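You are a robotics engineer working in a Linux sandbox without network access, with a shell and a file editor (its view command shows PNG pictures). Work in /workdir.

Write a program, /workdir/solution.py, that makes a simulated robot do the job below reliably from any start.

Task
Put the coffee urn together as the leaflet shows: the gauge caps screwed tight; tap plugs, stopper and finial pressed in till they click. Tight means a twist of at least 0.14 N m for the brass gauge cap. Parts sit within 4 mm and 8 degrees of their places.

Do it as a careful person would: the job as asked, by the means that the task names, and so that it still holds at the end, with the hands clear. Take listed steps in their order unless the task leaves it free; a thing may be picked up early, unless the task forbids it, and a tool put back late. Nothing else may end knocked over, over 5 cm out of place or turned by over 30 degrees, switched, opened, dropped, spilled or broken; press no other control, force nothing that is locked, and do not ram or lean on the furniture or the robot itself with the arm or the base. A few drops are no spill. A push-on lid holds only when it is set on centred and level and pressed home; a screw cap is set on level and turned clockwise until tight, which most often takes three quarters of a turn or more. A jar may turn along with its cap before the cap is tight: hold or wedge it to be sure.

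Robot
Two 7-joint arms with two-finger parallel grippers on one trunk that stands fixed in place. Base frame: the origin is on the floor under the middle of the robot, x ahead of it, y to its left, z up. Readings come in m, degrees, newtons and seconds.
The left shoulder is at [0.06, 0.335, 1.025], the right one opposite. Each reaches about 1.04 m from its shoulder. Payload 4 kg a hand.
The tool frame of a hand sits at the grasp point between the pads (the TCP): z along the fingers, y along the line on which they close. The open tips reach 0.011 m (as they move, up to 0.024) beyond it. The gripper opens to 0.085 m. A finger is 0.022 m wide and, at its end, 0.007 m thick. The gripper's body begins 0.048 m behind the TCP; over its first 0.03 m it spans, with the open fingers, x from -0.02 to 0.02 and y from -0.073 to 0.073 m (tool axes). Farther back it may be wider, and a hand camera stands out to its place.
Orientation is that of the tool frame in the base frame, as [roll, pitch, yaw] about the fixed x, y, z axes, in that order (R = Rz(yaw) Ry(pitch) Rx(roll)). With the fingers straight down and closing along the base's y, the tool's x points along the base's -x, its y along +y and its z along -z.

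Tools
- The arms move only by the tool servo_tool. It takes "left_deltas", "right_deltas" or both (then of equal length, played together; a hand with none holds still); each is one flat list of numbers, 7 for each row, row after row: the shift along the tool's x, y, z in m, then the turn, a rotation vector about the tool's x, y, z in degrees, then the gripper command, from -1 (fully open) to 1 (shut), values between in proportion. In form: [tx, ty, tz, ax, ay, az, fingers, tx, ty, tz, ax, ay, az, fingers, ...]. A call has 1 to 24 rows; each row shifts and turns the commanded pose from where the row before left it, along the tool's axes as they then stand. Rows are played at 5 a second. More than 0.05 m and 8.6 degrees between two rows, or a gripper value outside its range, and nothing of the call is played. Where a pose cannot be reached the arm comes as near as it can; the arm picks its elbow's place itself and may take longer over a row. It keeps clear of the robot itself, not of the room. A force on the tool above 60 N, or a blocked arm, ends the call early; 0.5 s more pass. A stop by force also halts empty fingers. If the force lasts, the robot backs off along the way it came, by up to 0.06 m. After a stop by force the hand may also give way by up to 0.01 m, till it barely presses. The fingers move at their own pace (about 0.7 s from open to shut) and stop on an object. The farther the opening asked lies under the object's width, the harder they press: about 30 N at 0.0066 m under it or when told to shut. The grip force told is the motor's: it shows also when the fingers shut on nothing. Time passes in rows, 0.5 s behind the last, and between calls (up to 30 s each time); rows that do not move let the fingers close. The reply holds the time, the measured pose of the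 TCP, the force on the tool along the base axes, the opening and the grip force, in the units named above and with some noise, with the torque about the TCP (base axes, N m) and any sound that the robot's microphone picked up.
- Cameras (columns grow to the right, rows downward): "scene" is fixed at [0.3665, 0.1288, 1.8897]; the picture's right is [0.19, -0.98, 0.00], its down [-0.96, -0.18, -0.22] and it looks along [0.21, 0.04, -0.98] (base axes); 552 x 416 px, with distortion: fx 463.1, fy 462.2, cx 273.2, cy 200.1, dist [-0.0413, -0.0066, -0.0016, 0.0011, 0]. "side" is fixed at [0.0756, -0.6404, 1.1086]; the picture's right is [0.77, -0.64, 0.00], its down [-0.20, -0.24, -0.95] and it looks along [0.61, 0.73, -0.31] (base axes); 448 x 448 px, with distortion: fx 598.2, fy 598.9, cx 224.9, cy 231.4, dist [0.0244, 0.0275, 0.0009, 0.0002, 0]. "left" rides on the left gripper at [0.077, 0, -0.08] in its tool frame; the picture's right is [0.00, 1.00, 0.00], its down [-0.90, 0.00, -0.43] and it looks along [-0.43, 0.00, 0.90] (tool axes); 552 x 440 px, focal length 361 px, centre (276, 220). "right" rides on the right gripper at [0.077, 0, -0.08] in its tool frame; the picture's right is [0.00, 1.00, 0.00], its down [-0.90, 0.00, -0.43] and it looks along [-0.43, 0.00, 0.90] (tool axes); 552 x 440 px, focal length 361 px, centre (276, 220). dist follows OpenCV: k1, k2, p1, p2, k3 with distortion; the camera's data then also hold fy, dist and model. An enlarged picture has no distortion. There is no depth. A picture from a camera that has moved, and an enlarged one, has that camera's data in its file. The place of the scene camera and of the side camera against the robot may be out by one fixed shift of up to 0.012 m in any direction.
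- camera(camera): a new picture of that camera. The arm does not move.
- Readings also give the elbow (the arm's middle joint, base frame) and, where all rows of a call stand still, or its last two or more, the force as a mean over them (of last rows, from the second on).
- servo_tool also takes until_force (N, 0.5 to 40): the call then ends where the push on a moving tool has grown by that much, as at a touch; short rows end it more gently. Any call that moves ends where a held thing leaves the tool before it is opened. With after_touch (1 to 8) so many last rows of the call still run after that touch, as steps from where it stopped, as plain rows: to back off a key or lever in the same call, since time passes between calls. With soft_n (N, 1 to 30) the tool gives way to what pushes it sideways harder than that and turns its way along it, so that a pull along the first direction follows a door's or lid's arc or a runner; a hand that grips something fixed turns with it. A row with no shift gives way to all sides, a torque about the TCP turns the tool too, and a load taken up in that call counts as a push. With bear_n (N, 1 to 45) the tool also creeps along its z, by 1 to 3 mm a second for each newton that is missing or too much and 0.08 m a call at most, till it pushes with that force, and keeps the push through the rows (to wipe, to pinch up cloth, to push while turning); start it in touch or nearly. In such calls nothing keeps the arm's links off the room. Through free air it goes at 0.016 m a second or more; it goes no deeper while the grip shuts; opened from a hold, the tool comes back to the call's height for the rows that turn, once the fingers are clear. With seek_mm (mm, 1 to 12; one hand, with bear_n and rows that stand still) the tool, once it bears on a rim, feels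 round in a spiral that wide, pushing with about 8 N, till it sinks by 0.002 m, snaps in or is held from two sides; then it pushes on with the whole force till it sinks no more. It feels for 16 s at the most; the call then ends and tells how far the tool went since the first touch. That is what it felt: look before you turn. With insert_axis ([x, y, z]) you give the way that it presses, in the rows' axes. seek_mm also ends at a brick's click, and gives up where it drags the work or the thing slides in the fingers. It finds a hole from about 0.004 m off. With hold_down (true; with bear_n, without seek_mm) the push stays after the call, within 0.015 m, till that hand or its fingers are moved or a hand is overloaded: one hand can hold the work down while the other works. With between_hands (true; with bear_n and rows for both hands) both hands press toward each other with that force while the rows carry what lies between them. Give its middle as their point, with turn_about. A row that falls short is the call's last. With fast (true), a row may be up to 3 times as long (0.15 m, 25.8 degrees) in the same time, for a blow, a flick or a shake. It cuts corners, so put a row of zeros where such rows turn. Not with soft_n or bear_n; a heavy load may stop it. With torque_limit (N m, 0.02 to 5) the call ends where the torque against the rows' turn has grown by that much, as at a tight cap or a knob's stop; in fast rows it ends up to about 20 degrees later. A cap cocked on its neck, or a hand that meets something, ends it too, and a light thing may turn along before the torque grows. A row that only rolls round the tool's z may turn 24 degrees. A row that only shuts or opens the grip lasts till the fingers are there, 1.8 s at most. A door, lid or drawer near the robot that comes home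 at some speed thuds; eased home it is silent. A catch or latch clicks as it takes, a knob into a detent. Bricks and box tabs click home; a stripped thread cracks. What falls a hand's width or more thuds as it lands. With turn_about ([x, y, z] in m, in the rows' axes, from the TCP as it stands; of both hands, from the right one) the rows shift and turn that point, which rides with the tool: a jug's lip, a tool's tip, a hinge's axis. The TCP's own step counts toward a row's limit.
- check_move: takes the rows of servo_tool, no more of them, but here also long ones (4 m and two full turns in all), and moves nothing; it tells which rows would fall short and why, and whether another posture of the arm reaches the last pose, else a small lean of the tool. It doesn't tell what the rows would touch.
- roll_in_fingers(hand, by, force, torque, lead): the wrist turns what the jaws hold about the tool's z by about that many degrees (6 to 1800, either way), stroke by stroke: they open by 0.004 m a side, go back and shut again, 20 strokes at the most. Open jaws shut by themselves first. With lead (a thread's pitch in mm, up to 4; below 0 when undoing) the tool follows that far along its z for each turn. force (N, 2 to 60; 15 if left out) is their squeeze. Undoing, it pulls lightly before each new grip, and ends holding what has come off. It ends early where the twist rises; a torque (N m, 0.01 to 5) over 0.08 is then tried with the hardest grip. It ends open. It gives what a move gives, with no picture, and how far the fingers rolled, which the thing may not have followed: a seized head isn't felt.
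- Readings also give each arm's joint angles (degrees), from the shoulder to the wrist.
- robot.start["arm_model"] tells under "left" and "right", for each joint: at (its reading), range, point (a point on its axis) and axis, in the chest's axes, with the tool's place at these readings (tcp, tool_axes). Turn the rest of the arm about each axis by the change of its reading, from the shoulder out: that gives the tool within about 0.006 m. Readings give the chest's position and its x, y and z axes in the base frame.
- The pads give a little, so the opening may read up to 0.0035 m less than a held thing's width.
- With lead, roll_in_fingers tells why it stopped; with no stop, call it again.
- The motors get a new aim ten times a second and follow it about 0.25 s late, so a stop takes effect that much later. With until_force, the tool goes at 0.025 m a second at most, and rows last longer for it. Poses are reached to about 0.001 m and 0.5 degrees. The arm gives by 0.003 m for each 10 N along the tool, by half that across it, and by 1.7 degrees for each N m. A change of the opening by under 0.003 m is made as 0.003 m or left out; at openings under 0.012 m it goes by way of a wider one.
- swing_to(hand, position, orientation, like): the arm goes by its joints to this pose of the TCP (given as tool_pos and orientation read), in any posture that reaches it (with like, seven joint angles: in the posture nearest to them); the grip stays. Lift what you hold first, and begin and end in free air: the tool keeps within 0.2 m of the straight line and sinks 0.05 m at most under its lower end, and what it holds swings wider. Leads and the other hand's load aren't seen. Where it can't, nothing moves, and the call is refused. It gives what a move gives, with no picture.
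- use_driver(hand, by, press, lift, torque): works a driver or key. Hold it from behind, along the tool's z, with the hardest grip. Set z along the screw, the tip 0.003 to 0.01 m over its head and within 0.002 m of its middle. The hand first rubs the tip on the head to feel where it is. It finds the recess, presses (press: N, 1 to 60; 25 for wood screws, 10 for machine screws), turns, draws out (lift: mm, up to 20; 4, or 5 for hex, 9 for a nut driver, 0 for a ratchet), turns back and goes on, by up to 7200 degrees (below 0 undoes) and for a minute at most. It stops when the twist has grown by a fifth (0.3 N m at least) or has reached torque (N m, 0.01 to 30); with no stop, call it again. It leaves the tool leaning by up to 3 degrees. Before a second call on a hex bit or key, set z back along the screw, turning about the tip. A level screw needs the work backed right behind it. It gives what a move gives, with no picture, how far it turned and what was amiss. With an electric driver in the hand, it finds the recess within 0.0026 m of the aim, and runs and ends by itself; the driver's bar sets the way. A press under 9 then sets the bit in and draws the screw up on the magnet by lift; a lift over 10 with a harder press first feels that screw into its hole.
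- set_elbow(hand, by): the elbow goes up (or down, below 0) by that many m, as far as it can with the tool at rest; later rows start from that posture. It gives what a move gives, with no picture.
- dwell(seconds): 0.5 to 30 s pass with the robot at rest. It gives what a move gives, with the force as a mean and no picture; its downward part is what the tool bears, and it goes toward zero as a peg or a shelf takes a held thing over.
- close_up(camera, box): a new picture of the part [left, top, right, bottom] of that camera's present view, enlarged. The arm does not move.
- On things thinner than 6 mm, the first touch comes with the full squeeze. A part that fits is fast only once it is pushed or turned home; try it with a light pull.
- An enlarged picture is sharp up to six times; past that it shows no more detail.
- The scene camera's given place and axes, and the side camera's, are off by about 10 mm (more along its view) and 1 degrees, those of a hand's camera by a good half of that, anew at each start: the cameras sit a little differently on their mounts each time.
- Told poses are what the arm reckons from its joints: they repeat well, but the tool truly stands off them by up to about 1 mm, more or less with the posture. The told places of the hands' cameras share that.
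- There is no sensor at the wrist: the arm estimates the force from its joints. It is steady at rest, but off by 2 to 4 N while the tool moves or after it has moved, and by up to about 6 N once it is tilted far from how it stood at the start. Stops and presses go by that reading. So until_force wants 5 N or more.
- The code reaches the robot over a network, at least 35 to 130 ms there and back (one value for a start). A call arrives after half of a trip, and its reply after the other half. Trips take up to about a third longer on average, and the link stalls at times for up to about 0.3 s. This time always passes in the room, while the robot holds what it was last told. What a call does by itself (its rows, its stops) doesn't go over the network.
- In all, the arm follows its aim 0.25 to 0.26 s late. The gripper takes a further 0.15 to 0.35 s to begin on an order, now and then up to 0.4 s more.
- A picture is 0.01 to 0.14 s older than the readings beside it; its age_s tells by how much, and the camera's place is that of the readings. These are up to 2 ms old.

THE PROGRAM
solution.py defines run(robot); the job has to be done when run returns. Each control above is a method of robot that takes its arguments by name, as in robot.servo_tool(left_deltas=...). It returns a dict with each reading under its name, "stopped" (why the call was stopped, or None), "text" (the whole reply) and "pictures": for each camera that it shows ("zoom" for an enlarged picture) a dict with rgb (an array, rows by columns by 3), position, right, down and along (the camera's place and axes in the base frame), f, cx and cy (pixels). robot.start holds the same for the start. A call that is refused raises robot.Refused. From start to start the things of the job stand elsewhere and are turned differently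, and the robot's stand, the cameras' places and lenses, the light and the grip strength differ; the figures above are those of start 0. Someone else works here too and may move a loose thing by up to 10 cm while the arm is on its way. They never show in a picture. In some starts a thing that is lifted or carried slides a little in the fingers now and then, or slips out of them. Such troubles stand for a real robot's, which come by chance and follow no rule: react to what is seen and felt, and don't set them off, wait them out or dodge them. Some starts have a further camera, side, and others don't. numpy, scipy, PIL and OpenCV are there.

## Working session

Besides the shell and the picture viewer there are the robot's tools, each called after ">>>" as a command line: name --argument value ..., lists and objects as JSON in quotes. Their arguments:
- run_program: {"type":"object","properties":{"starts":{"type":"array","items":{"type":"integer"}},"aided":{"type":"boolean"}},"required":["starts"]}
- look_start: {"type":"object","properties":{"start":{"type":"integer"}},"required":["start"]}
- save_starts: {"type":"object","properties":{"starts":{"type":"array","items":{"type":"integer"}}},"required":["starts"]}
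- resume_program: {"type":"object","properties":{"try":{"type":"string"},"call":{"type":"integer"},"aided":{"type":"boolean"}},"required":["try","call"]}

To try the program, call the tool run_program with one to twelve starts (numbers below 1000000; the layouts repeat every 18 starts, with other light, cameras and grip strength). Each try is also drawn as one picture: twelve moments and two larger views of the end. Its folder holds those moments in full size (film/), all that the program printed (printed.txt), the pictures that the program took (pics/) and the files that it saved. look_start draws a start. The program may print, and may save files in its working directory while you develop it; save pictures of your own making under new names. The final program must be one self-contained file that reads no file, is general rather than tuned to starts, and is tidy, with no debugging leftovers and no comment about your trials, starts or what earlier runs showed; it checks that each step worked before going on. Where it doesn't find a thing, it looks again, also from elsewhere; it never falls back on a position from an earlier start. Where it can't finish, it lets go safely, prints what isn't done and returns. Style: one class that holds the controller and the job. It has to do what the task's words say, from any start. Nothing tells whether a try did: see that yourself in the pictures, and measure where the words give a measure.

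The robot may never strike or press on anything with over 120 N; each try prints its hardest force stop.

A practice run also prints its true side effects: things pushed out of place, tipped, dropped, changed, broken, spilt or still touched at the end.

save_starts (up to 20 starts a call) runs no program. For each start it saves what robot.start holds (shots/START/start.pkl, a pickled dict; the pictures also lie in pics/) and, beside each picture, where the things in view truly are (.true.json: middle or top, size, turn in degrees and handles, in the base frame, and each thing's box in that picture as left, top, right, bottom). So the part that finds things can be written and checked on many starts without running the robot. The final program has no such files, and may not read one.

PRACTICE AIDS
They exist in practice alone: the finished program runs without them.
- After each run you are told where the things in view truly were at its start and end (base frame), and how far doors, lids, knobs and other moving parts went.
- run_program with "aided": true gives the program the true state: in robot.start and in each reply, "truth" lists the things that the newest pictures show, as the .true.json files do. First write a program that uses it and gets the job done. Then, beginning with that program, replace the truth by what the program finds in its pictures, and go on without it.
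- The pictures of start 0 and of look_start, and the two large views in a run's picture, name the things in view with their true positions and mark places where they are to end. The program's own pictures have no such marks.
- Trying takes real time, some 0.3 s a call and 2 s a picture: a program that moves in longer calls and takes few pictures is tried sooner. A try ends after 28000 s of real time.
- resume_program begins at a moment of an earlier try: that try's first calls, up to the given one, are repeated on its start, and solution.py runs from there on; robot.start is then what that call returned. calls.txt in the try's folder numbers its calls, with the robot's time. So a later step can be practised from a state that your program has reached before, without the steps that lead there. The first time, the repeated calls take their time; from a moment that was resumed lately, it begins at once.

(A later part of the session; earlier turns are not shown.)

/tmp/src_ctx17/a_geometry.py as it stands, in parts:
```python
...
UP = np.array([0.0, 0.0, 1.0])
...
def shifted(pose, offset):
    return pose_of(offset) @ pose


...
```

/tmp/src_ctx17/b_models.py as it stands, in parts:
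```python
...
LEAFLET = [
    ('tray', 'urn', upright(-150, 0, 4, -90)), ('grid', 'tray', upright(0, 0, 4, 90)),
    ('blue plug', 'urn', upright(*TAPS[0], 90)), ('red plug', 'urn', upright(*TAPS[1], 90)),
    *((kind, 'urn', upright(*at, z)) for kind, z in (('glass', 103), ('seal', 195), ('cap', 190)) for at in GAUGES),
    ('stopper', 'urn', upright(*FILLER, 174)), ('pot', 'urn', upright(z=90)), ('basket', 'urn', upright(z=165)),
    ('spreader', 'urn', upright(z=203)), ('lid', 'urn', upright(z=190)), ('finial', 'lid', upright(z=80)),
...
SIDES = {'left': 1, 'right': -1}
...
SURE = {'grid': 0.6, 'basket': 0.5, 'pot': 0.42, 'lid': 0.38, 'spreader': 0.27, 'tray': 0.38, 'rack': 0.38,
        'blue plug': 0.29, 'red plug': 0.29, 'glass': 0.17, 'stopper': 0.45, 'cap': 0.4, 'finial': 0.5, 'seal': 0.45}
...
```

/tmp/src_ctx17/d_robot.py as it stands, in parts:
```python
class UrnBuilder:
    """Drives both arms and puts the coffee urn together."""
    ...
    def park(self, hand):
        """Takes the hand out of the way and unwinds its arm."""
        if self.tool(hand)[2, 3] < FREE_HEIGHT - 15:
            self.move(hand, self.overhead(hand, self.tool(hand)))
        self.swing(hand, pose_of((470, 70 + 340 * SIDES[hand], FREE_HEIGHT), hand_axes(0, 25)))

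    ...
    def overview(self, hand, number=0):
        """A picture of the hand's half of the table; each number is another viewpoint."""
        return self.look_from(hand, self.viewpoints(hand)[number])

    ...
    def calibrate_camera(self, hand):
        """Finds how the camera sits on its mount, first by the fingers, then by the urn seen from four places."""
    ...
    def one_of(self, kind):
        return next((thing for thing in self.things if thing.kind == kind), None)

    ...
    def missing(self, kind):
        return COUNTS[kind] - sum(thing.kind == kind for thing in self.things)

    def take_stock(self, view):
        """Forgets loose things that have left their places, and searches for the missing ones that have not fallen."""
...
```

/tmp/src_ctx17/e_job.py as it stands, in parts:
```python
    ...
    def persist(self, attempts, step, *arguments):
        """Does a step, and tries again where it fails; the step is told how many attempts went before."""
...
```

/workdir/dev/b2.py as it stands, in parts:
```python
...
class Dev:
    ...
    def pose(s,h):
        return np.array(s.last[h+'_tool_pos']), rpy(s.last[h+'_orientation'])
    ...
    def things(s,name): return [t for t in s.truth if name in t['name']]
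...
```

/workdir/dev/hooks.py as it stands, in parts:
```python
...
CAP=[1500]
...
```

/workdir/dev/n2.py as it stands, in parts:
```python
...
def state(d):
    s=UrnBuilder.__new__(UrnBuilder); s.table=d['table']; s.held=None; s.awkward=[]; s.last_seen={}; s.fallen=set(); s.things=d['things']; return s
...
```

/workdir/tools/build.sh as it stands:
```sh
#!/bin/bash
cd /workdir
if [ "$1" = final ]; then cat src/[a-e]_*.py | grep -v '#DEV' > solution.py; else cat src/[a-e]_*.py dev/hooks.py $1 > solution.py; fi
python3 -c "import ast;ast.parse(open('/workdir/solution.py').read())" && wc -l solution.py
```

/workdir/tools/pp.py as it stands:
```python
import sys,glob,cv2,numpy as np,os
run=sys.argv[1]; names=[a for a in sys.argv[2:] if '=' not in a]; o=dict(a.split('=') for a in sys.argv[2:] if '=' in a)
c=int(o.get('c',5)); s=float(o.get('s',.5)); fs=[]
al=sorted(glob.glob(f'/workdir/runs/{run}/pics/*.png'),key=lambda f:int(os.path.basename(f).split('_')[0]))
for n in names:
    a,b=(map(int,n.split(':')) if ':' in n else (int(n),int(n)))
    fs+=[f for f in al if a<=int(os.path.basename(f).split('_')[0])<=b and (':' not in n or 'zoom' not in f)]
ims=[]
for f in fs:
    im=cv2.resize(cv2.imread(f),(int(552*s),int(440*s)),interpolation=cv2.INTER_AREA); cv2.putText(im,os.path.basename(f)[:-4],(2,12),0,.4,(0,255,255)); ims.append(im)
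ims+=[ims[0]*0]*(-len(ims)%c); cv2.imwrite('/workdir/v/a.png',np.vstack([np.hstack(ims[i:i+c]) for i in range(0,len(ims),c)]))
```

View /workdir/v/a.png

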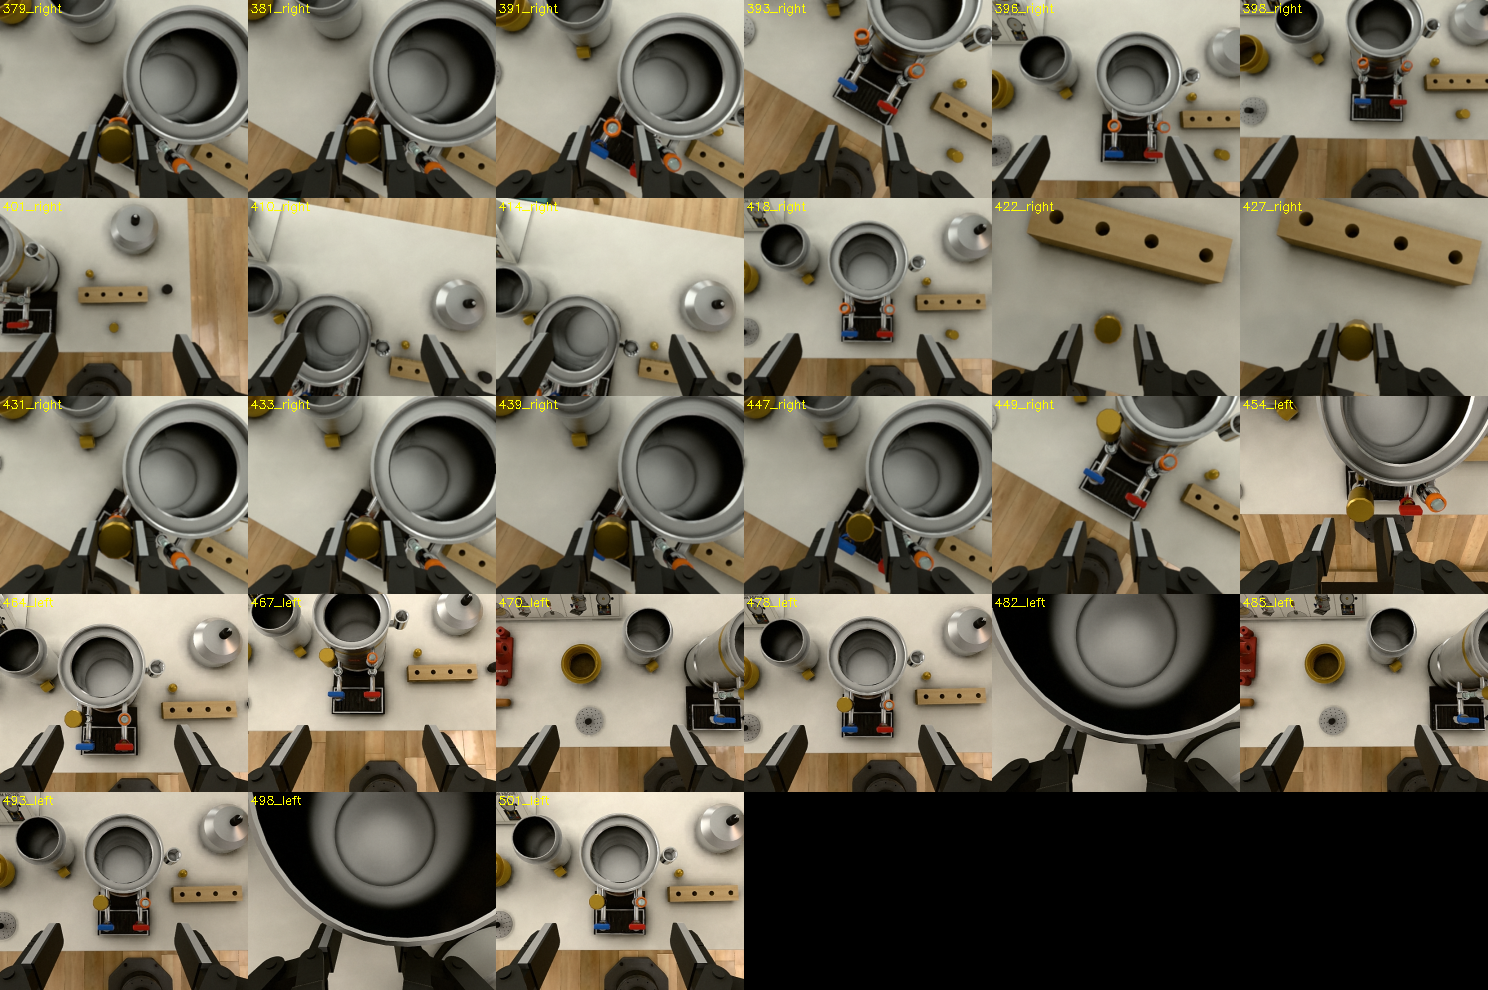

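```bash
cd /workdir; grep -n "def \|^class" src/d_robot.py; sed -n '/def __init__/,/def call/p' src/d_robot.py; sed -n '/def missing/,/def search_seat/p' src/d_robot.py | head -170; cat runs/088_start221/printed.txt | uniq -c | head -20; cat runs/088_start227/printed.txt | uniq -c | head -30; tail -5 runs/088_start221/calls.txt runs/088_start227/calls.txt
```

```text
3:class UrnBuilder:
6:    def __init__(self, robot):
25:    def call(self, control, **arguments):
36:    def tool(self, hand):
40:    def width(self, hand):
43:    def grips_something(self, hand):
49:    def origin(self, hand):
53:    def rows(self, hand, poses):
62:    def move(self, hand, *goals, step=35.0, **options):
78:    def go(self, hand, *goals, **options):
88:    def ease_off(self, hand):
94:    def feel_for_hole(self, hand):
103:    def set_fingers(self, hand, width):
110:    def swing(self, hand, pose, like=EASY_POSTURE):
116:    def overhead(self, hand, pose):
120:    def within_reach(self, hand, pose):
126:    def park(self, hand):
134:    def obstacles(self, *without):
138:    def gaps(self, points, poses, obstacles, within):
149:    def strain(self, hand, poses):
162:    def load(self):
168:    def relief(self):
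178:    def low_way(self, start, goal, points):
191:    def way_to(self, hand, goal):
213:    def travel(self, hand, goal):
230:    def can_follow(self, hand, goals):
238:    def told_camera(picture):
242:    def look(self, hand, box=None):
260:    def look_closer(self, view, points):
268:    def look_from(self, hand, pose):
273:    def stance(self, hand, eye, heading, tilt):
278:    def viewpoints(self, hand):
282:    def overview(self, hand, number=0):
286:    def view_of_urn(self, hand, aside=15, tilt=40, beside=0):
293:    def calibrate_camera(self, hand):
313:    def one_of(self, kind):
316:    def find_urn(self, view):
329:    def in_front_of(self, view, thing):
334:    def settle(self, view, thing, pose, reach, pivot=None, by_colour=True):
353:    def follow(self, view, thing, reach):
362:    def rack_places(self, kind):
366:    def candidates(self, view, kind):
379:    def vacant(self, kind, pose):
387:    def missing(self, kind):
390:    def take_stock(self, view):
409:    def confirm(self, view, kind, guess):
423:    def clues(self, view, kind):
440:    def search_fallen(self, view, kind):
464:    def search_seat(self, hand, kind, seat):
474:    def search_hole(self, view, place):
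488:    def examine(self, view, kind, lead):
492:        def worth(stance):
498:        def merit(fit):
515:    def brought_to_rest(self, kind, pose, eye):
532:    def could_rest(self, kind, pose):
543:    def carry_along(self, base, pose):
549:    def forget(self, thing, fallen=False):
    def __init__(self, robot):
        self.robot = robot
        self.state = robot.start
        self.fingers = {hand: 85.0 for hand in SIDES}
        self.mounts = {hand: inverse(self.tool(hand)) @ self.told_camera(robot.start['pictures'][hand])
                       for hand in SIDES}
        self.aims = {hand: None for hand in SIDES}
        self.whites = {}
        self.table = TABLE.z
        self.things = []
        self.last_seen = dict.fromkeys(SHAPES, MIDDLE)
        self.fallen = set()
        self.set_aside = []
        self.held = None
        self.clicked = False
        self.awkward = []

    # ------------------------------------------------------------ arms

    def call(self, control, **arguments):
    def missing(self, kind):
        return COUNTS[kind] - sum(thing.kind == kind for thing in self.things)

    def take_stock(self, view):
        """Forgets loose things that have left their places, and searches for the missing ones that have not fallen."""
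        for thing in [thing for thing in self.things if not thing.seated and thing is not self.held]:
            if share_in_sight(view, SHAPES[thing.kind], thing.pose, self.obstacles(thing)) > 0.5:
                quality = self.follow(view, thing, 2)[1]
                if quality < 0.6 * SURE[thing.kind]:
                    quality = self.follow(self.look_closer(view, apply(thing.pose, skin_of(thing.kind))), thing, 3)[1]
                if quality < 0.6 * SURE[thing.kind]:
                    self.note('gone', thing.kind, quality)  #DEV
                    self.forget(thing)
        for kind in [kind for kind in SURE if self.missing(kind) and kind not in self.fallen]:
            tried = []
            for score, pose in self.candidates(view, kind):
                if not self.missing(kind) or len(tried) > 5 or score < 0.08:
                    break
                if all(gap_between(pose, other)[0] > 8 for other in tried) and self.vacant(kind, pose):
                    tried.append(pose)
                    self.confirm(view, kind, pose)

    def confirm(self, view, kind, guess):
        """Enters a candidate among the known things if a closer look bears it out."""
        thing, reach = SimpleNamespace(kind=kind, seated=False), 1.6 if kind in RACK_FEET else 4.5
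        pose, rough = self.settle(view, thing, guess, reach)
        if rough < 0.6 * SURE[kind] or share_in_sight(view, SHAPES[kind], pose, self.obstacles()) < 0.4:
            return
        close = self.look_closer(view, apply(pose, skin_of(kind)))
        thing.pose, quality = self.settle(close, thing, guess if kind in RACK_FEET else pose, reach)
        bars = [self.settle(close, SimpleNamespace(kind=rival), pose, reach)[1] + lead
                for rival, lead in RIVALS.get(kind, ())]
        self.note('confirm', kind, thing.pose[:3, 3], rough, quality, bars, self.true(kind, thing.pose))  #DEV
        if quality > max([SURE[kind], *bars]):
            self.things.append(thing)

    def clues(self, view, kind):
        """Points at which the view shows something unknown that may be a part of this kind, the clearest first."""
        colour, radius, eye = FALLEN_SHAPES[kind].colour, radius_of(kind), eye_of(view)
        floor = np.stack(np.meshgrid(np.arange(*TABLE.x, 3.0), np.arange(*TABLE.y, 3.0), self.table), -1)[:, :, 0]
        signs = np.linalg.norm(edge_field(view, 4), axis=2) + 0.2 if colour == 'grey' else colour_mask(view, colour)
        cells = sample(signs, pixels(view, np.eye(4), floor)) > 0.5
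        alike = [(form, pose) for form, pose in self.obstacles() if colour in ('grey', 'black', form.colour)
                 or (colour, form.colour) in (('brass', 'wood'), ('orange', 'brass'), ('green', 'greenish'))]
        cells[cells] = ~screened(floor[cells], eye, [(view.gripper, view.tool), LEAFLET_STAND, *alike], 3)
        weights, points = cv2.GaussianBlur(cells.astype(np.float32), (0, 0), radius / 6) * cells, []
        while len(points) < 5 and weights.max() > 0.015:
            spot = floor.reshape(-1, 3)[weights.argmax()]
            weights[np.linalg.norm(floor - spot, axis=2) < radius + 15] = 0
            ray = np.linspace(spot, eye, 120)
            points.append(ray[min(screened(ray, eye, self.obstacles(), 0).sum() + int(min(radius, 25) / 5), 80)])
        return points

    def search_fallen(self, view, kind):
        """Searches for a part that may lie in any way: at the clues, where it seems to stand, and at its seat."""
        form, middle, radius = FALLEN_SHAPES[kind], middle_of(kind), radius_of(kind)
        if kind == 'glass' and any(self.search_hole(view, place) for place in self.rack_places(kind)):
            return
        poses = [pose for _, pose in self.candidates(view, kind)[:8] if self.vacant(kind, pose)][:1]
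        poses += [shifted(self.one_of(base).pose @ seat, UP * 10) for part, base, seat in LEAFLET if part == kind]
        taken = [apply(thing.pose, middle) for thing in self.things if thing.kind == kind]
        step, reach, leads = search_step(kind), min(radius + 3, 36), []
        for point in [apply(pose, middle) for pose in poses] + self.clues(view, kind):
            if (all(np.linalg.norm(point - other) > reach * 0.7 + 6 for other in taken)
                    and share_in_sight(view, form, pose_of(point - middle)) > 0.3):
                taken.append(point)
                region = point + grid((1, 1, 1), 1) * (radius + 10)
                close = self.look_closer(view, region)
                anchors = [pose_of(point - rotation @ middle, rotation) for rotation in orientations(kind)]
                guesses = scan(close, form, anchors, grid((reach, reach, 0), step), step)[:40]
                self.note('lead', kind, point, guesses and guesses[0][0], guesses and self.true(kind, guesses[0][1]))  #DEV
                if guesses and guesses[0][0] > 0.1:
                    leads.append(SimpleNamespace(close=close, region=region, guesses=guesses))
        for lead in sorted(leads, key=lambda lead: -lead.guesses[0][0])[:3]:
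            if self.examine(view, kind, lead):
                break

    def search_seat(self, hand, kind, seat):
      1 Trying again: the tray has slipped out of the fingers.
      1 Trying again: the cap is not where it was.
      1 Trying again: the left hand did not get where it should: stopped in row 6 (left hand): the held thing left the tool; the commanded pose is now the measured one.
      1 Trying again: the pot has slipped out of the fingers.
     17 Trying again: there is no room to take the pot.
      1 Stopped: there is no room to take the pot. Not done: pot, basket, spreader, lid, finial.
      1 Trying again: the seal got stuck on the end of the glass.
      1 Trying again: the seal has to be taken anew.
      1 Trying again: the seal does not sit as it should.
      1 Trying again: the seal has to be taken anew.
      1 Trying again: the seal does not sit as it should.
      1 Trying again: the seal has to be taken anew.
      1 Trying again: the seal does not sit as it should.
      1 Trying again: there is no room to take the seal.
      1 Trying again: the seal is not where it was.
     10 Trying again: there is no room to take the seal.
      1 Trying again: the seal is not where it was.
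      6 Trying again: there is no room to take the seal.
      1 Stopped: there is no room to take the seal. Not done: seal, cap, cap, stopper, pot, basket, spreader, lid, finial.tail: option used in invalid context -- 5
```

```bash
cd /workdir; sed -n '/def calibrate_camera/,/def in_front_of/p' src/d_robot.py; for s in 221 227; do wc -l runs/088_start$s/calls.txt; ls runs/088_start$s/pics | grep png | sort -n | grep -v zoom | awk -F_ '$1>=330' | head -70 | tr '\n' ' '; echo; done
```

```text
    def calibrate_camera(self, hand):
        """Finds how the camera sits on its mount, first by the fingers, then by the urn seen from four places."""
        view = self.overview(hand, 1)
        self.mounts[hand] = view.mount = inverse(find_fingers([view], self.width(hand))) @ view.tool @ view.mount
        if self.one_of('urn') is None:
            self.things.append(SimpleNamespace(kind='urn', seated=True, pose=self.find_urn(view)))
        urn = self.one_of('urn')
        views = [self.view_of_urn(hand, *where) for where in ((-55, 35, 0), (0, 42, 70), (0, 42, -70), (50, 38, 0))]
        for depths in ((-6, -3, 0, 3, 6), (0,)):
            urns = [max((self.settle(view, urn, shifted(urn.pose, UP * depth), 5) for depth in depths),
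                        key=lambda fit: fit[1]) for view in views]
            fingers = find_fingers([*views, view], self.width(hand))
            self.mounts[hand], urn.pose, error = calibrate(views, [fit[0] for fit in urns], fingers)
            self.note('calibrated', hand, [fit[1] for fit in urns], error, urn.pose[:3, 3], yaw_of(urn.pose))  #DEV
            for each in views:
                each.mount = self.mounts[hand]
        self.table = urn.pose[2, 3]
        if error > 0.8:
            raise RuntimeError(f'the {hand} camera does not see the urn clearly')

    def one_of(self, kind):
        return next((thing for thing in self.things if thing.kind == kind), None)

    def find_urn(self, view):
        """The urn's pose, wherever it stands in the view."""
        anchors = [upright(x, y, self.table, yaw) for x in range(600, 861, 65) for y in range(-85, 306, 65)
                   for yaw in range(-40, 41, 8)]
        urn = self.one_of('urn') or SimpleNamespace(kind='urn')
        fits = [self.settle(view, urn, shifted(pose, UP * depth), 8)
                for _, pose in scan(view, URN, anchors, grid((33, 33, 0), 5), 5)[:4] for depth in (-6, 0, 6)]
        pose, quality = max(fits, key=lambda fit: fit[1])
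        self.note('urn', pose[:3, 3], quality)  #DEV
        if quality < 0.3:
            raise RuntimeError('the urn is not to be seen')
        return pose

    def in_front_of(self, view, thing):
1137 runs/088_start221/calls.txt
338_right.png 340_right.png 343_right.png 347_right.png 352_right.png 355_right.png 357_right.png 363_right.png 366_right.png 371_left.png 384_right.png 387_right.png 390_right.png 394_right.png 400_right.png 403_right.png 405_right.png 411_right.png 413_right.png 418_left.png 431_right.png 434_right.png 439_right.png 442_right.png 444_right.png 451_right.png 453_right.png 458_left.png 462_left.png 465_left.png 470_left.png 473_left.png 476_left.png 486_left.png 490_left.png 494_left.png 498_left.png 510_left.png 514_left.png 523_left.png 528_left.png 532_left.png 536_left.png 545_left.png 550_left.png 559_left.png 563_left.png 573_left.png 577_left.png 585_left.png 589_left.png 594_left.png 598_left.png 606_left.png 610_left.png 614_left.png 619_left.png 628_left.png 632_left.png 636_left.png 640_left.png 650_left.png 654_left.png 658_left.png 664_right.png 673_right.png 678_right.png 682_right.png 686_right.png 696_right.png 
1087 runs/088_start227/calls.txt
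330_right.png 333_right.png 338_left.png 343_left.png 354_right.png 358_right.png 364_right.png 367_right.png 369_right.png 380_right.png 382_right.png 388_left.png 390_left.png 393_left.png 398_left.png 407_left.png 413_left.png 417_left.png 422_left.png 425_left.png 428_left.png 438_left.png 440_left.png 443_left.png 445_left.png 448_left.png 453_left.png 458_left.png 463_left.png 466_left.png 468_left.png 480_left.png 482_left.png 485_left.png 487_left.png 490_left.png 495_left.png 499_left.png 503_left.png 512_left.png 516_left.png 523_right.png 528_right.png 536_right.png 540_right.png 545_left.png 549_left.png 553_left.png 558_left.png 564_left.png 568_left.png 573_left.png 577_left.png 580_left.png 587_left.png 592_left.png 596_left.png 600_left.png 606_right.png 614_right.png 618_right.png 622_right.png 631_left.png 635_left.png 639_left.png 643_left.png 649_left.png 653_left.png 658_left.png 665_left.png 
```

```bash
cd /workdir; python3 tools/pp.py 088_start221 440:520 c=8 s=0.33; cp v/a.png v/a221.png; python3 tools/pp.py 088_start227 370:440 c=8 s=0.33; cp v/a.png v/a227.png
```

```text
(no output)
```

View /workdir/v/a221.png

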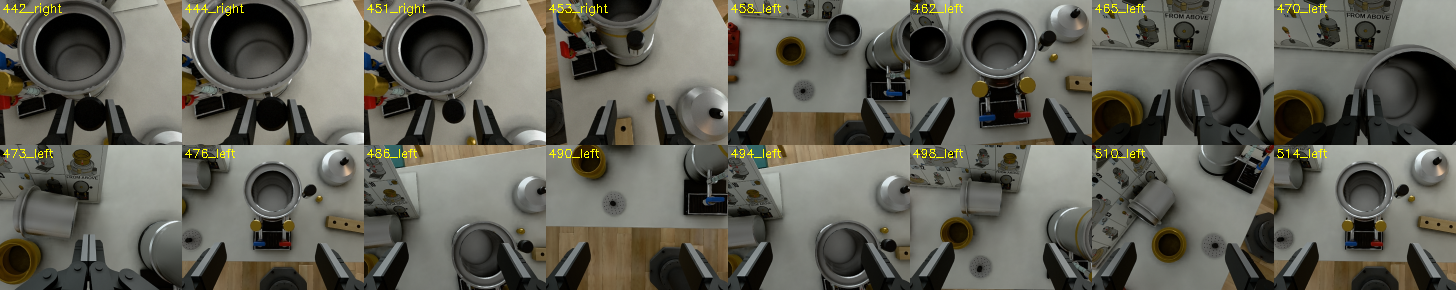

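```bash
cd /workdir; python3 tools/pp.py 088_start227 438:545 c=8 s=0.33; cp v/a.png v/a227.png
```

```text
(no output)
```

View /workdir/v/a227.png

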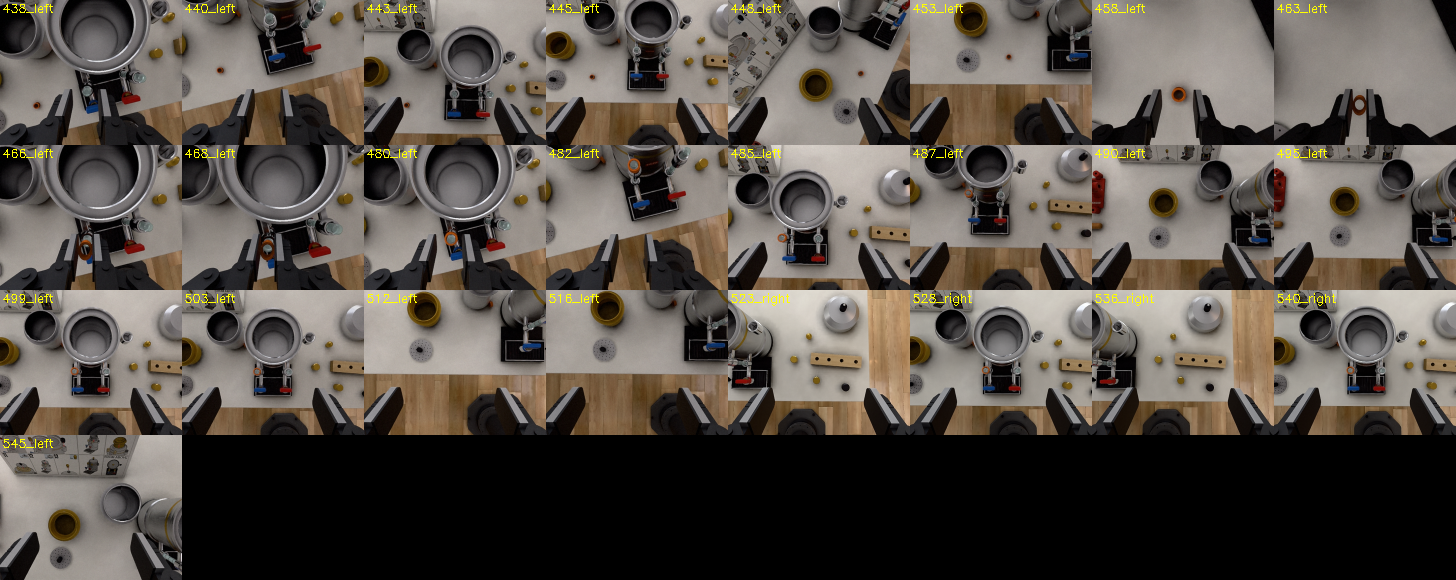

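```bash
cd /workdir; cat > dev/res1.py <<'EOF'

# ---- resumed recovery
CAP[0]=1100
def _assemble(self, steps):
    done, kind = (11,'pot') if np.asarray(self.state['pictures']['left']['rgb']).size and RESUME=='pot' else (7,'seal')
    self.park('right')
    for hand in SIDES:
        self.park(hand); self.calibrate_camera(hand)
        if hand=='left':
            pass
    for k,base,seat in LEAFLET[:done]:
        self.things.append(SimpleNamespace(kind=k,seated=True,pose=shifted(self.one_of(base).pose@seat,-UP*4*(k=='cap')),rolled=900))
    self.fallen.add(kind); self.last_seen[kind]=300
    for hand in SIDES: self.take_stock(self.overview(hand))
    for hand, number in itertools.product(reversed(SIDES), (2, 1)):
        if any(self.missing(k) for k in SURE if k!=kind): self.take_stock(self.overview(hand, number))
    del steps[:done]
    while steps:
        self.awkward = []
        part = self.persist(20, self.put_in, *steps[0])
        if part.kind == 'cap':
            part.rolled = 0
            self.persist(3, self.tighten, part)
        steps.pop(0)
UrnBuilder.assemble=_assemble
_run=run
def run(robot):
    global RESUME
    st=robot.start
    if 'right' not in st['pictures'] or 'left' not in st['pictures']:
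        pics={h:robot.camera(camera=h) for h in SIDES}
        robot.start={**pics['right'],'arm_model':st.get('arm_model'),'pictures':{h:pics[h]['pictures'][h] for h in SIDES}}
    RESUME='pot' if any(t['name']=='brass gauge cap' and t['centre'][2]>.9 for t in st['truth']) else 'seal'
    _run(robot)
EOF
grep -n "robot.start\|arm_model" src/*.py; tools/build.sh dev/res1.py; sed -n '476p' runs/088_start221/calls.txt; sed -n '485p' runs/088_start227/calls.txt
```

```text
src/d_robot.py:8:        self.state = robot.start
src/d_robot.py:10:        self.mounts = {hand: inverse(self.tool(hand)) @ self.told_camera(robot.start['pictures'][hand])
2058 solution.py
476 887.7 s servo_tool
485 604.1 s close_up
```

```bash
cd /workdir; cat runs/088_start221/pics/476_left.json | head -c 600; echo; head -5 runs/088_start221/calls.txt; for s in 221 227; do echo; python3 - <<EOF
import glob,os
pics=sorted([os.path.basename(f)[:-4] for f in glob.glob('/workdir/runs/088_start$s/pics/*.png')],key=lambda n:int(n.split('_')[0]))
pics=[p for p in pics if not p.startswith('000')]
calls=[l.split() for l in open('/workdir/runs/088_start$s/calls.txt') if l[0].isdigit()]
cam=[c for c in calls if c[3] in('camera','close_up')]
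print(len(pics),len(cam))
for p,c in zip(pics,cam):
    if 465<=int(p.split('_')[0])<=492: print(p,c)
EOF
done
```

```text
{"position": [0.6194, 0.1111, 1.2247], "right": [-0.0033, -1.0, 0.0015], "down": [-0.9967, 0.0031, -0.081], "along": [0.081, -0.0017, -0.9967], "f": 361.1, "cx": 276.0, "cy": 220.0, "age_s": 0.017}
1 1.2 s servo_tool
2 9.9 s swing_to
3 11.3 s servo_tool
4 18.5 s swing_to
5 18.6 s check_move

569 569
465_left ['421', '771.7', 's', 'camera']
470_left ['426', '778.2', 's', 'camera']
473_left ['429', '780.6', 's', 'camera']
476_left ['432', '783.4', 's', 'camera']
477_zoom ['433', '784.4', 's', 'close_up']
478_zoom ['434', '787.7', 's', 'close_up']
479_zoom ['435', '791.0', 's', 'close_up']
480_zoom ['436', '794.3', 's', 'close_up']
481_zoom ['437', '797.4', 's', 'close_up']
482_zoom ['438', '800.4', 's', 'close_up']
486_left ['441', '805.8', 's', 'camera']
487_zoom ['442', '805.9', 's', 'close_up']
490_left ['445', '814.5', 's', 'camera']
491_zoom ['446', '814.6', 's', 'close_up']

474 474
466_left ['422', '552.7', 's', 'camera']
468_left ['424', '554.4', 's', 'camera']
480_left ['435', '567.8', 's', 'camera']
482_left ['437', '569.8', 's', 'camera']
485_left ['440', '571.9', 's', 'camera']
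487_left ['442', '573.9', 's', 'camera']
490_left ['445', '577.0', 's', 'camera']
491_zoom ['446', '577.5', 's', 'close_up']
492_zoom ['447', '577.7', 's', 'close_up']
```

>>> resume_program --try "088_start221" --call 432 --aided true

```text
start 221: the program crashed; ended at 784 s after 2 calls; force stops 0; side effects: none; picture: runs/090_start221/film.png
truly, at the start (base frame, m): inner coffee pot middle [0.769, 0.302, 0.78], turned -85.0 degrees; brass filter basket middle [0.716, 0.489, 0.75], turned -117.0 degrees; water spreader middle [0.564, 0.444, 0.733], turned -74.0 degrees; domed urn lid middle [0.869, -0.16, 0.765], turned -66.0 degrees; urn drip tray middle [0.541, 0.278, 0.73], turned -93.0 degrees; black drip grid middle [0.649, 0.281, 0.734], turned -86.0 degrees; gauge glass middle [0.64, -0.14, 0.777], turned -99.0 degrees; orange gauge seal middle [0.563, -0.053, 0.724], turned -104.0 degrees; gauge glass middle [0.632, -0.186, 0.777], turned -99.0 degrees; orange gauge seal middle [0.541, -0.136, 0.724], turned -74.0 degrees; brass finial middle [0.736, -0.083, 0.738], turned -107.0 degrees; brass gauge cap middle [0.645, -0.064, 0.734], turned -58.0 degrees; blue tap plug middle [0.624, -0.235, 0.748], turned -99.0 degrees; brass gauge cap middle [0.545, -0.201, 0.734], turned -94.0 degrees; red tap plug middle [0.615, -0.291, 0.748], turned -99.0 degrees; black filler stopper middle [0.556, -0.317, 0.734], turned -105.0 degrees
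truly, at the end (base frame, m): inner coffee pot middle [0.819, 0.431, 0.778], turned -6.0 degrees; brass filter basket middle [0.701, 0.52, 0.75], turned -107.0 degrees; water spreader middle [0.564, 0.444, 0.733], turned -74.0 degrees; domed urn lid middle [0.869, -0.16, 0.765], turned -66.0 degrees; urn drip tray middle [0.566, 0.109, 0.734], turned -90.0 degrees; black drip grid middle [0.566, 0.11, 0.742], turned -90.0 degrees; gauge glass middle [0.623, 0.15, 0.875], turned -75.0 degrees; orange gauge seal middle [0.622, 0.15, 0.919], turned -104.0 degrees; gauge glass middle [0.623, 0.069, 0.875], turned -90.0 degrees; orange gauge seal middle [0.623, 0.07, 0.919], turned -91.0 degrees; brass finial middle [0.736, -0.083, 0.738], turned -107.0 degrees; brass gauge cap middle [0.623, 0.07, 0.92], turned -67.0 degrees; blue tap plug middle [0.567, 0.149, 0.831], turned -90.0 degrees; brass gauge cap middle [0.623, 0.15, 0.92], turned -64.0 degrees; red tap plug middle [0.567, 0.069, 0.831], turned -90.0 degrees; black filler stopper middle [0.717, 0.011, 0.908], turned -75.0 degrees
Traceback (most recent call last):
  File "solution.py", line 2058, in run
    _run(robot)
    ~~~~^^^^^^^
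  File "solution.py", line 2018, in run
    b=UrnBuilder(robot); b.views=[]; b.began=time.time(); b.n=0; b.spent={}; b.truth=robot.start.get('truth'); t=time.time()
  File "solution.py", line 880, in __init__
    self.mounts = {hand: inverse(self.tool(hand)) @ self.told_camera(robot.start['pictures'][hand])
                                 ~~~~~~~~~^^^^^^
  File "solution.py", line 907, in tool
    axes = Rotation.from_euler('xyz', self.state[f'{hand}_orientation'], degrees=True).as_matrix()
                                      ~~~~~~~~~~^^^^^^^^^^^^^^^^^^^^^^^
KeyError: 'left_orientation'
```

```bash
cd /workdir; ls -la /tmp/solution_ctx17.py; cmp /tmp/solution_ctx17.py runs/089_start240/solution.py && echo "backup = tested build"
python3 - <<'EOF'
p='/workdir/dev/res1.py'
s=open(p).read()
old="robot.start={**pics['right'],'arm_model':st.get('arm_model'),'pictures':{h:pics[h]['pictures'][h] for h in SIDES}}"
new="""idle=[0.]*6+[-1.]
        both=robot.servo_tool(left_deltas=idle,right_deltas=idle)
        robot.start={**st,**pics['left'],**pics['right'],**both,'pictures':{h:pics[h]['pictures'][h] for h in SIDES}}
        print(sorted(robot.start))"""
assert old in s
s=s.replace(old,new)
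s=s.replace("""RESUME='pot' if any(t['name']=='brass gauge cap' and t['centre'][2]>.9 for t in st['truth']) else 'seal'""","RESUME=WHICH")
s="\nWHICH='pot'"+s
open(p,'w').write(s)
EOF
sed -n '/def call/,/def origin/p' src/d_robot.py; tools/build.sh dev/res1.py
```

```text
-rw-r--r-- 1 agent agent 104354 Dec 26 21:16 /tmp/solution_ctx17.py
backup = tested build
    def call(self, control, **arguments):
        """Uses one of the robot's controls and takes in its readings."""
        try:
            reply = getattr(self.robot, control)(**arguments)
        except self.robot.Refused as refusal:
            raise RuntimeError(f'{control} was refused: {refusal}') from refusal
        if 'left_tool_pos' in reply:
            self.state = reply
        self.clicked |= 'snap' in reply['text']
        return reply

    def tool(self, hand):
        axes = Rotation.from_euler('xyz', self.state[f'{hand}_orientation'], degrees=True).as_matrix()
        return pose_of(1000 * np.array(self.state[f'{hand}_tool_pos']), axes)

    def width(self, hand):
        return 1000 * self.state[f'{hand}_width']

    def grips_something(self, hand):
        """Whether the fingers bear on a thing that keeps them from the opening asked."""
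        if self.fingers[hand] == 0:
            return self.width(hand) > 1.2
        return self.state[f'{hand}_gripper_force'] > 1.2

    def origin(self, hand):
2062 solution.py
```

>>> resume_program --try "088_start221" --call 432 --aided true

```text
start 221: the program ran to its end; ended at 1322 s after 323 calls; force stops 0; side effects: none; picture: runs/091_start221/film.png
truly, at the start (base frame, m): inner coffee pot middle [0.769, 0.302, 0.78], turned -85.0 degrees; brass filter basket middle [0.716, 0.489, 0.75], turned -117.0 degrees; water spreader middle [0.564, 0.444, 0.733], turned -74.0 degrees; domed urn lid middle [0.869, -0.16, 0.765], turned -66.0 degrees; urn drip tray middle [0.541, 0.278, 0.73], turned -93.0 degrees; black drip grid middle [0.649, 0.281, 0.734], turned -86.0 degrees; gauge glass middle [0.64, -0.14, 0.777], turned -99.0 degrees; orange gauge seal middle [0.563, -0.053, 0.724], turned -104.0 degrees; gauge glass middle [0.632, -0.186, 0.777], turned -99.0 degrees; orange gauge seal middle [0.541, -0.136, 0.724], turned -74.0 degrees; brass finial middle [0.736, -0.083, 0.738], turned -107.0 degrees; brass gauge cap middle [0.645, -0.064, 0.734], turned -58.0 degrees; blue tap plug middle [0.624, -0.235, 0.748], turned -99.0 degrees; brass gauge cap middle [0.545, -0.201, 0.734], turned -94.0 degrees; red tap plug middle [0.615, -0.291, 0.748], turned -99.0 degrees; black filler stopper middle [0.556, -0.317, 0.734], turned -105.0 degrees
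truly, at the end (base frame, m): inner coffee pot middle [0.717, 0.111, 0.87], turned -61.0 degrees; brass filter basket middle [0.717, 0.109, 0.915], turned -153.0 degrees; water spreader middle [0.717, 0.109, 0.936], turned -104.0 degrees; domed urn lid middle [0.717, 0.11, 0.955], turned -49.0 degrees; urn drip tray middle [0.566, 0.109, 0.734], turned -90.0 degrees; black drip grid middle [0.566, 0.11, 0.742], turned -90.0 degrees; gauge glass middle [0.623, 0.15, 0.875], turned -75.0 degrees; gauge glass middle [0.623, 0.069, 0.875], turned -90.0 degrees; brass finial middle [0.717, 0.11, 1.009], turned -93.0 degrees; brass gauge cap middle [0.623, 0.07, 0.92], turned -67.0 degrees; blue tap plug middle [0.567, 0.149, 0.831], turned -90.0 degrees; brass gauge cap middle [0.623, 0.15, 0.92], turned -64.0 degrees; red tap plug middle [0.567, 0.069, 0.831], turned -90.0 degrees; black filler stopper middle [0.717, 0.011, 0.908], turned -75.0 degrees; gauge glass rest middle [0.628, -0.214, 0.732], turned -99.0 degrees
['arm_model', 'chest axes', 'chest position', "left joints allow a turn about the tool's z of", 'left_elbow', 'left_ft_torque', 'left_gripper_force', 'left_joint angles', 'left_mean force', 'left_orientation', 'left_tool_pos', 'left_width', 'left_wrist_force', 'pictures', "right joints allow a turn about the tool's z of", 'right_elbow', 'right_ft_torque', 'right_gripper_force', 'right_joint angles', 'right_mean force', 'right_orientation', 'right_tool_pos', 'right_width', 'right_wrist_force', 'stopped', 't', 'taken', 'text', 'truth']
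Trying again: the pot has to be taken anew.
The coffee urn is put together.
spent {'swing_to': (10, 20), 'check_move': (53, 47), 'servo_tool': (131, 194), 'camera': (73, 43), 'close_up': (53, 63)} 583 cpu 217
```

```bash
cd /workdir; sed -i "s/^WHICH='pot'/WHICH='seal'/; s/    del steps\[:done\]/    steps[:]=[LEAFLET[7],LEAFLET[11]]/; /print(sorted(robot.start))/d; s/CAP\[0\]=1100/CAP[0]=800/" dev/res1.py; grep -n "WHICH\|steps\[:\]\|CAP\[0\]" dev/res1.py; tools/build.sh dev/res1.py
```

```text
2:WHICH='seal'
4:CAP[0]=800
18:    steps[:]=[LEAFLET[7],LEAFLET[11]]
36:    RESUME=WHICH
2061 solution.py
```

>>> resume_program --try "088_start227" --call 440 --aided true

```text
start 227: the program ran to its end; ended at 804 s after 157 calls; force stops 0; side effects: none; picture: runs/092_start227/film.png
truly, at the start (base frame, m): inner coffee pot middle [0.774, 0.278, 0.78], turned -87.0 degrees; brass filter basket middle [0.699, 0.459, 0.75], turned -83.0 degrees; water spreader middle [0.566, 0.482, 0.733], turned -101.0 degrees; domed urn lid middle [0.831, -0.251, 0.765], turned -114.0 degrees; urn drip tray middle [0.544, 0.32, 0.73], turned -79.0 degrees; black drip grid middle [0.651, 0.293, 0.734], turned -90.0 degrees; gauge glass middle [0.648, -0.155, 0.777], turned -94.0 degrees; orange gauge seal middle [0.553, -0.051, 0.724], turned -108.0 degrees; gauge glass middle [0.644, -0.202, 0.777], turned -94.0 degrees; orange gauge seal middle [0.553, -0.098, 0.724], turned -72.0 degrees; brass finial middle [0.738, -0.122, 0.738], turned -57.0 degrees; brass gauge cap middle [0.645, -0.064, 0.734], turned -103.0 degrees; blue tap plug middle [0.641, -0.252, 0.748], turned -94.0 degrees; brass gauge cap middle [0.563, -0.153, 0.734], turned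 -120.0 degrees; red tap plug middle [0.636, -0.307, 0.748], turned -94.0 degrees; black filler stopper middle [0.537, -0.267, 0.734], turned -51.0 degrees
truly, at the end (base frame, m): inner coffee pot middle [0.717, 0.11, 0.87], turned -104.0 degrees; brass filter basket middle [0.699, 0.459, 0.75], turned -83.0 degrees; water spreader middle [0.566, 0.482, 0.733], turned -101.0 degrees; domed urn lid middle [0.831, -0.251, 0.765], turned -114.0 degrees; urn drip tray middle [0.567, 0.109, 0.734], turned -90.0 degrees; black drip grid middle [0.567, 0.11, 0.742], turned -90.0 degrees; gauge glass middle [0.623, 0.069, 0.876], turned -75.0 degrees; orange gauge seal middle [0.624, 0.07, 0.919], turned 164.0 degrees; gauge glass middle [0.623, 0.15, 0.875], turned -60.0 degrees; orange gauge seal middle [0.623, 0.15, 0.919], turned -30.0 degrees; brass finial middle [0.738, -0.122, 0.738], turned -57.0 degrees; brass gauge cap middle [0.645, -0.064, 0.734], turned -103.0 degrees; blue tap plug middle [0.567, 0.15, 0.831], turned -90.0 degrees; brass gauge cap middle [0.563, -0.153, 0.734], turned -120.0 degrees; red tap plug middle [0.567, 0.07, 0.831], turned -90.0 degrees; black filler stopper middle [0.537, -0.267, 0.734], turned -51.0 degrees
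Trying again: the seal is not where it was.
Trying again: the pot had to make room for the seal.
The coffee urn is put together.
spent {'swing_to': (8, 11), 'servo_tool': (68, 84), 'check_move': (27, 17), 'camera': (35, 21), 'close_up': (16, 10)} 208 cpu 67
```

```bash
cd /workdir; tools/build.sh final; cmp solution.py runs/089_start240/solution.py && echo "restored: identical to the tested build"
```

```text
1946 solution.py
restored: identical to the tested build
```

```bash
cd /workdir; cmp solution.py runs/089_start240/solution.py && echo "identical to the tested build"; grep -c -E "#DEV|pickle|truth|open\(" solution.py; grep -n "^class \|^def run" solution.py; for s in 221 227 231 232 233 234 235 236 237 238 239 240; do echo "$s: $(grep -v 'put together' runs/089_start$s/printed.txt | sed 's/Trying again: //' | cut -c1-48 | tr '\n' '|')"; done
```

```text
identical to the tested build
0
872:class UrnBuilder:
1945:def run(robot):
221: the tray is not where it was.|
227: 
231: 
232: 
233: the seal does not sit as it should.|the cap does not sit as it should.|the cap is not where it was.|the cap is not where it was.|the cap has to be taken anew.|the stopper is not where it was.|
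234: the grid has slipped out of the fingers.|the right hand did not get where it should: stop|the lid has slipped out of the fingers.|
235: the seal got stuck on the end of the glass.|the seal has to be taken anew.|the seal got stuck on the end of the glass.|the seal has to be taken anew.|the seal does not sit as it should.|the seal is not where it was.|the seal has to be taken anew.|the seal is not where it was.|
236: the tray has slipped out of the fingers.|the fingers did not get round the seal.|
237: the seal does not sit as it should.|the seal has to be taken anew.|
238: the seal got stuck on the end of the glass.|the seal has to be taken anew.|the left hand did not get where it should: stopp|the spreader has slipped out of the fingers.|
239: the seal is not where it was.|the seal got stuck on the end of the glass.|the seal has to be taken anew.|the lid has slipped out of the fingers.|
240: the seal got stuck on the end of the glass.|the seal has to be taken anew.|
```

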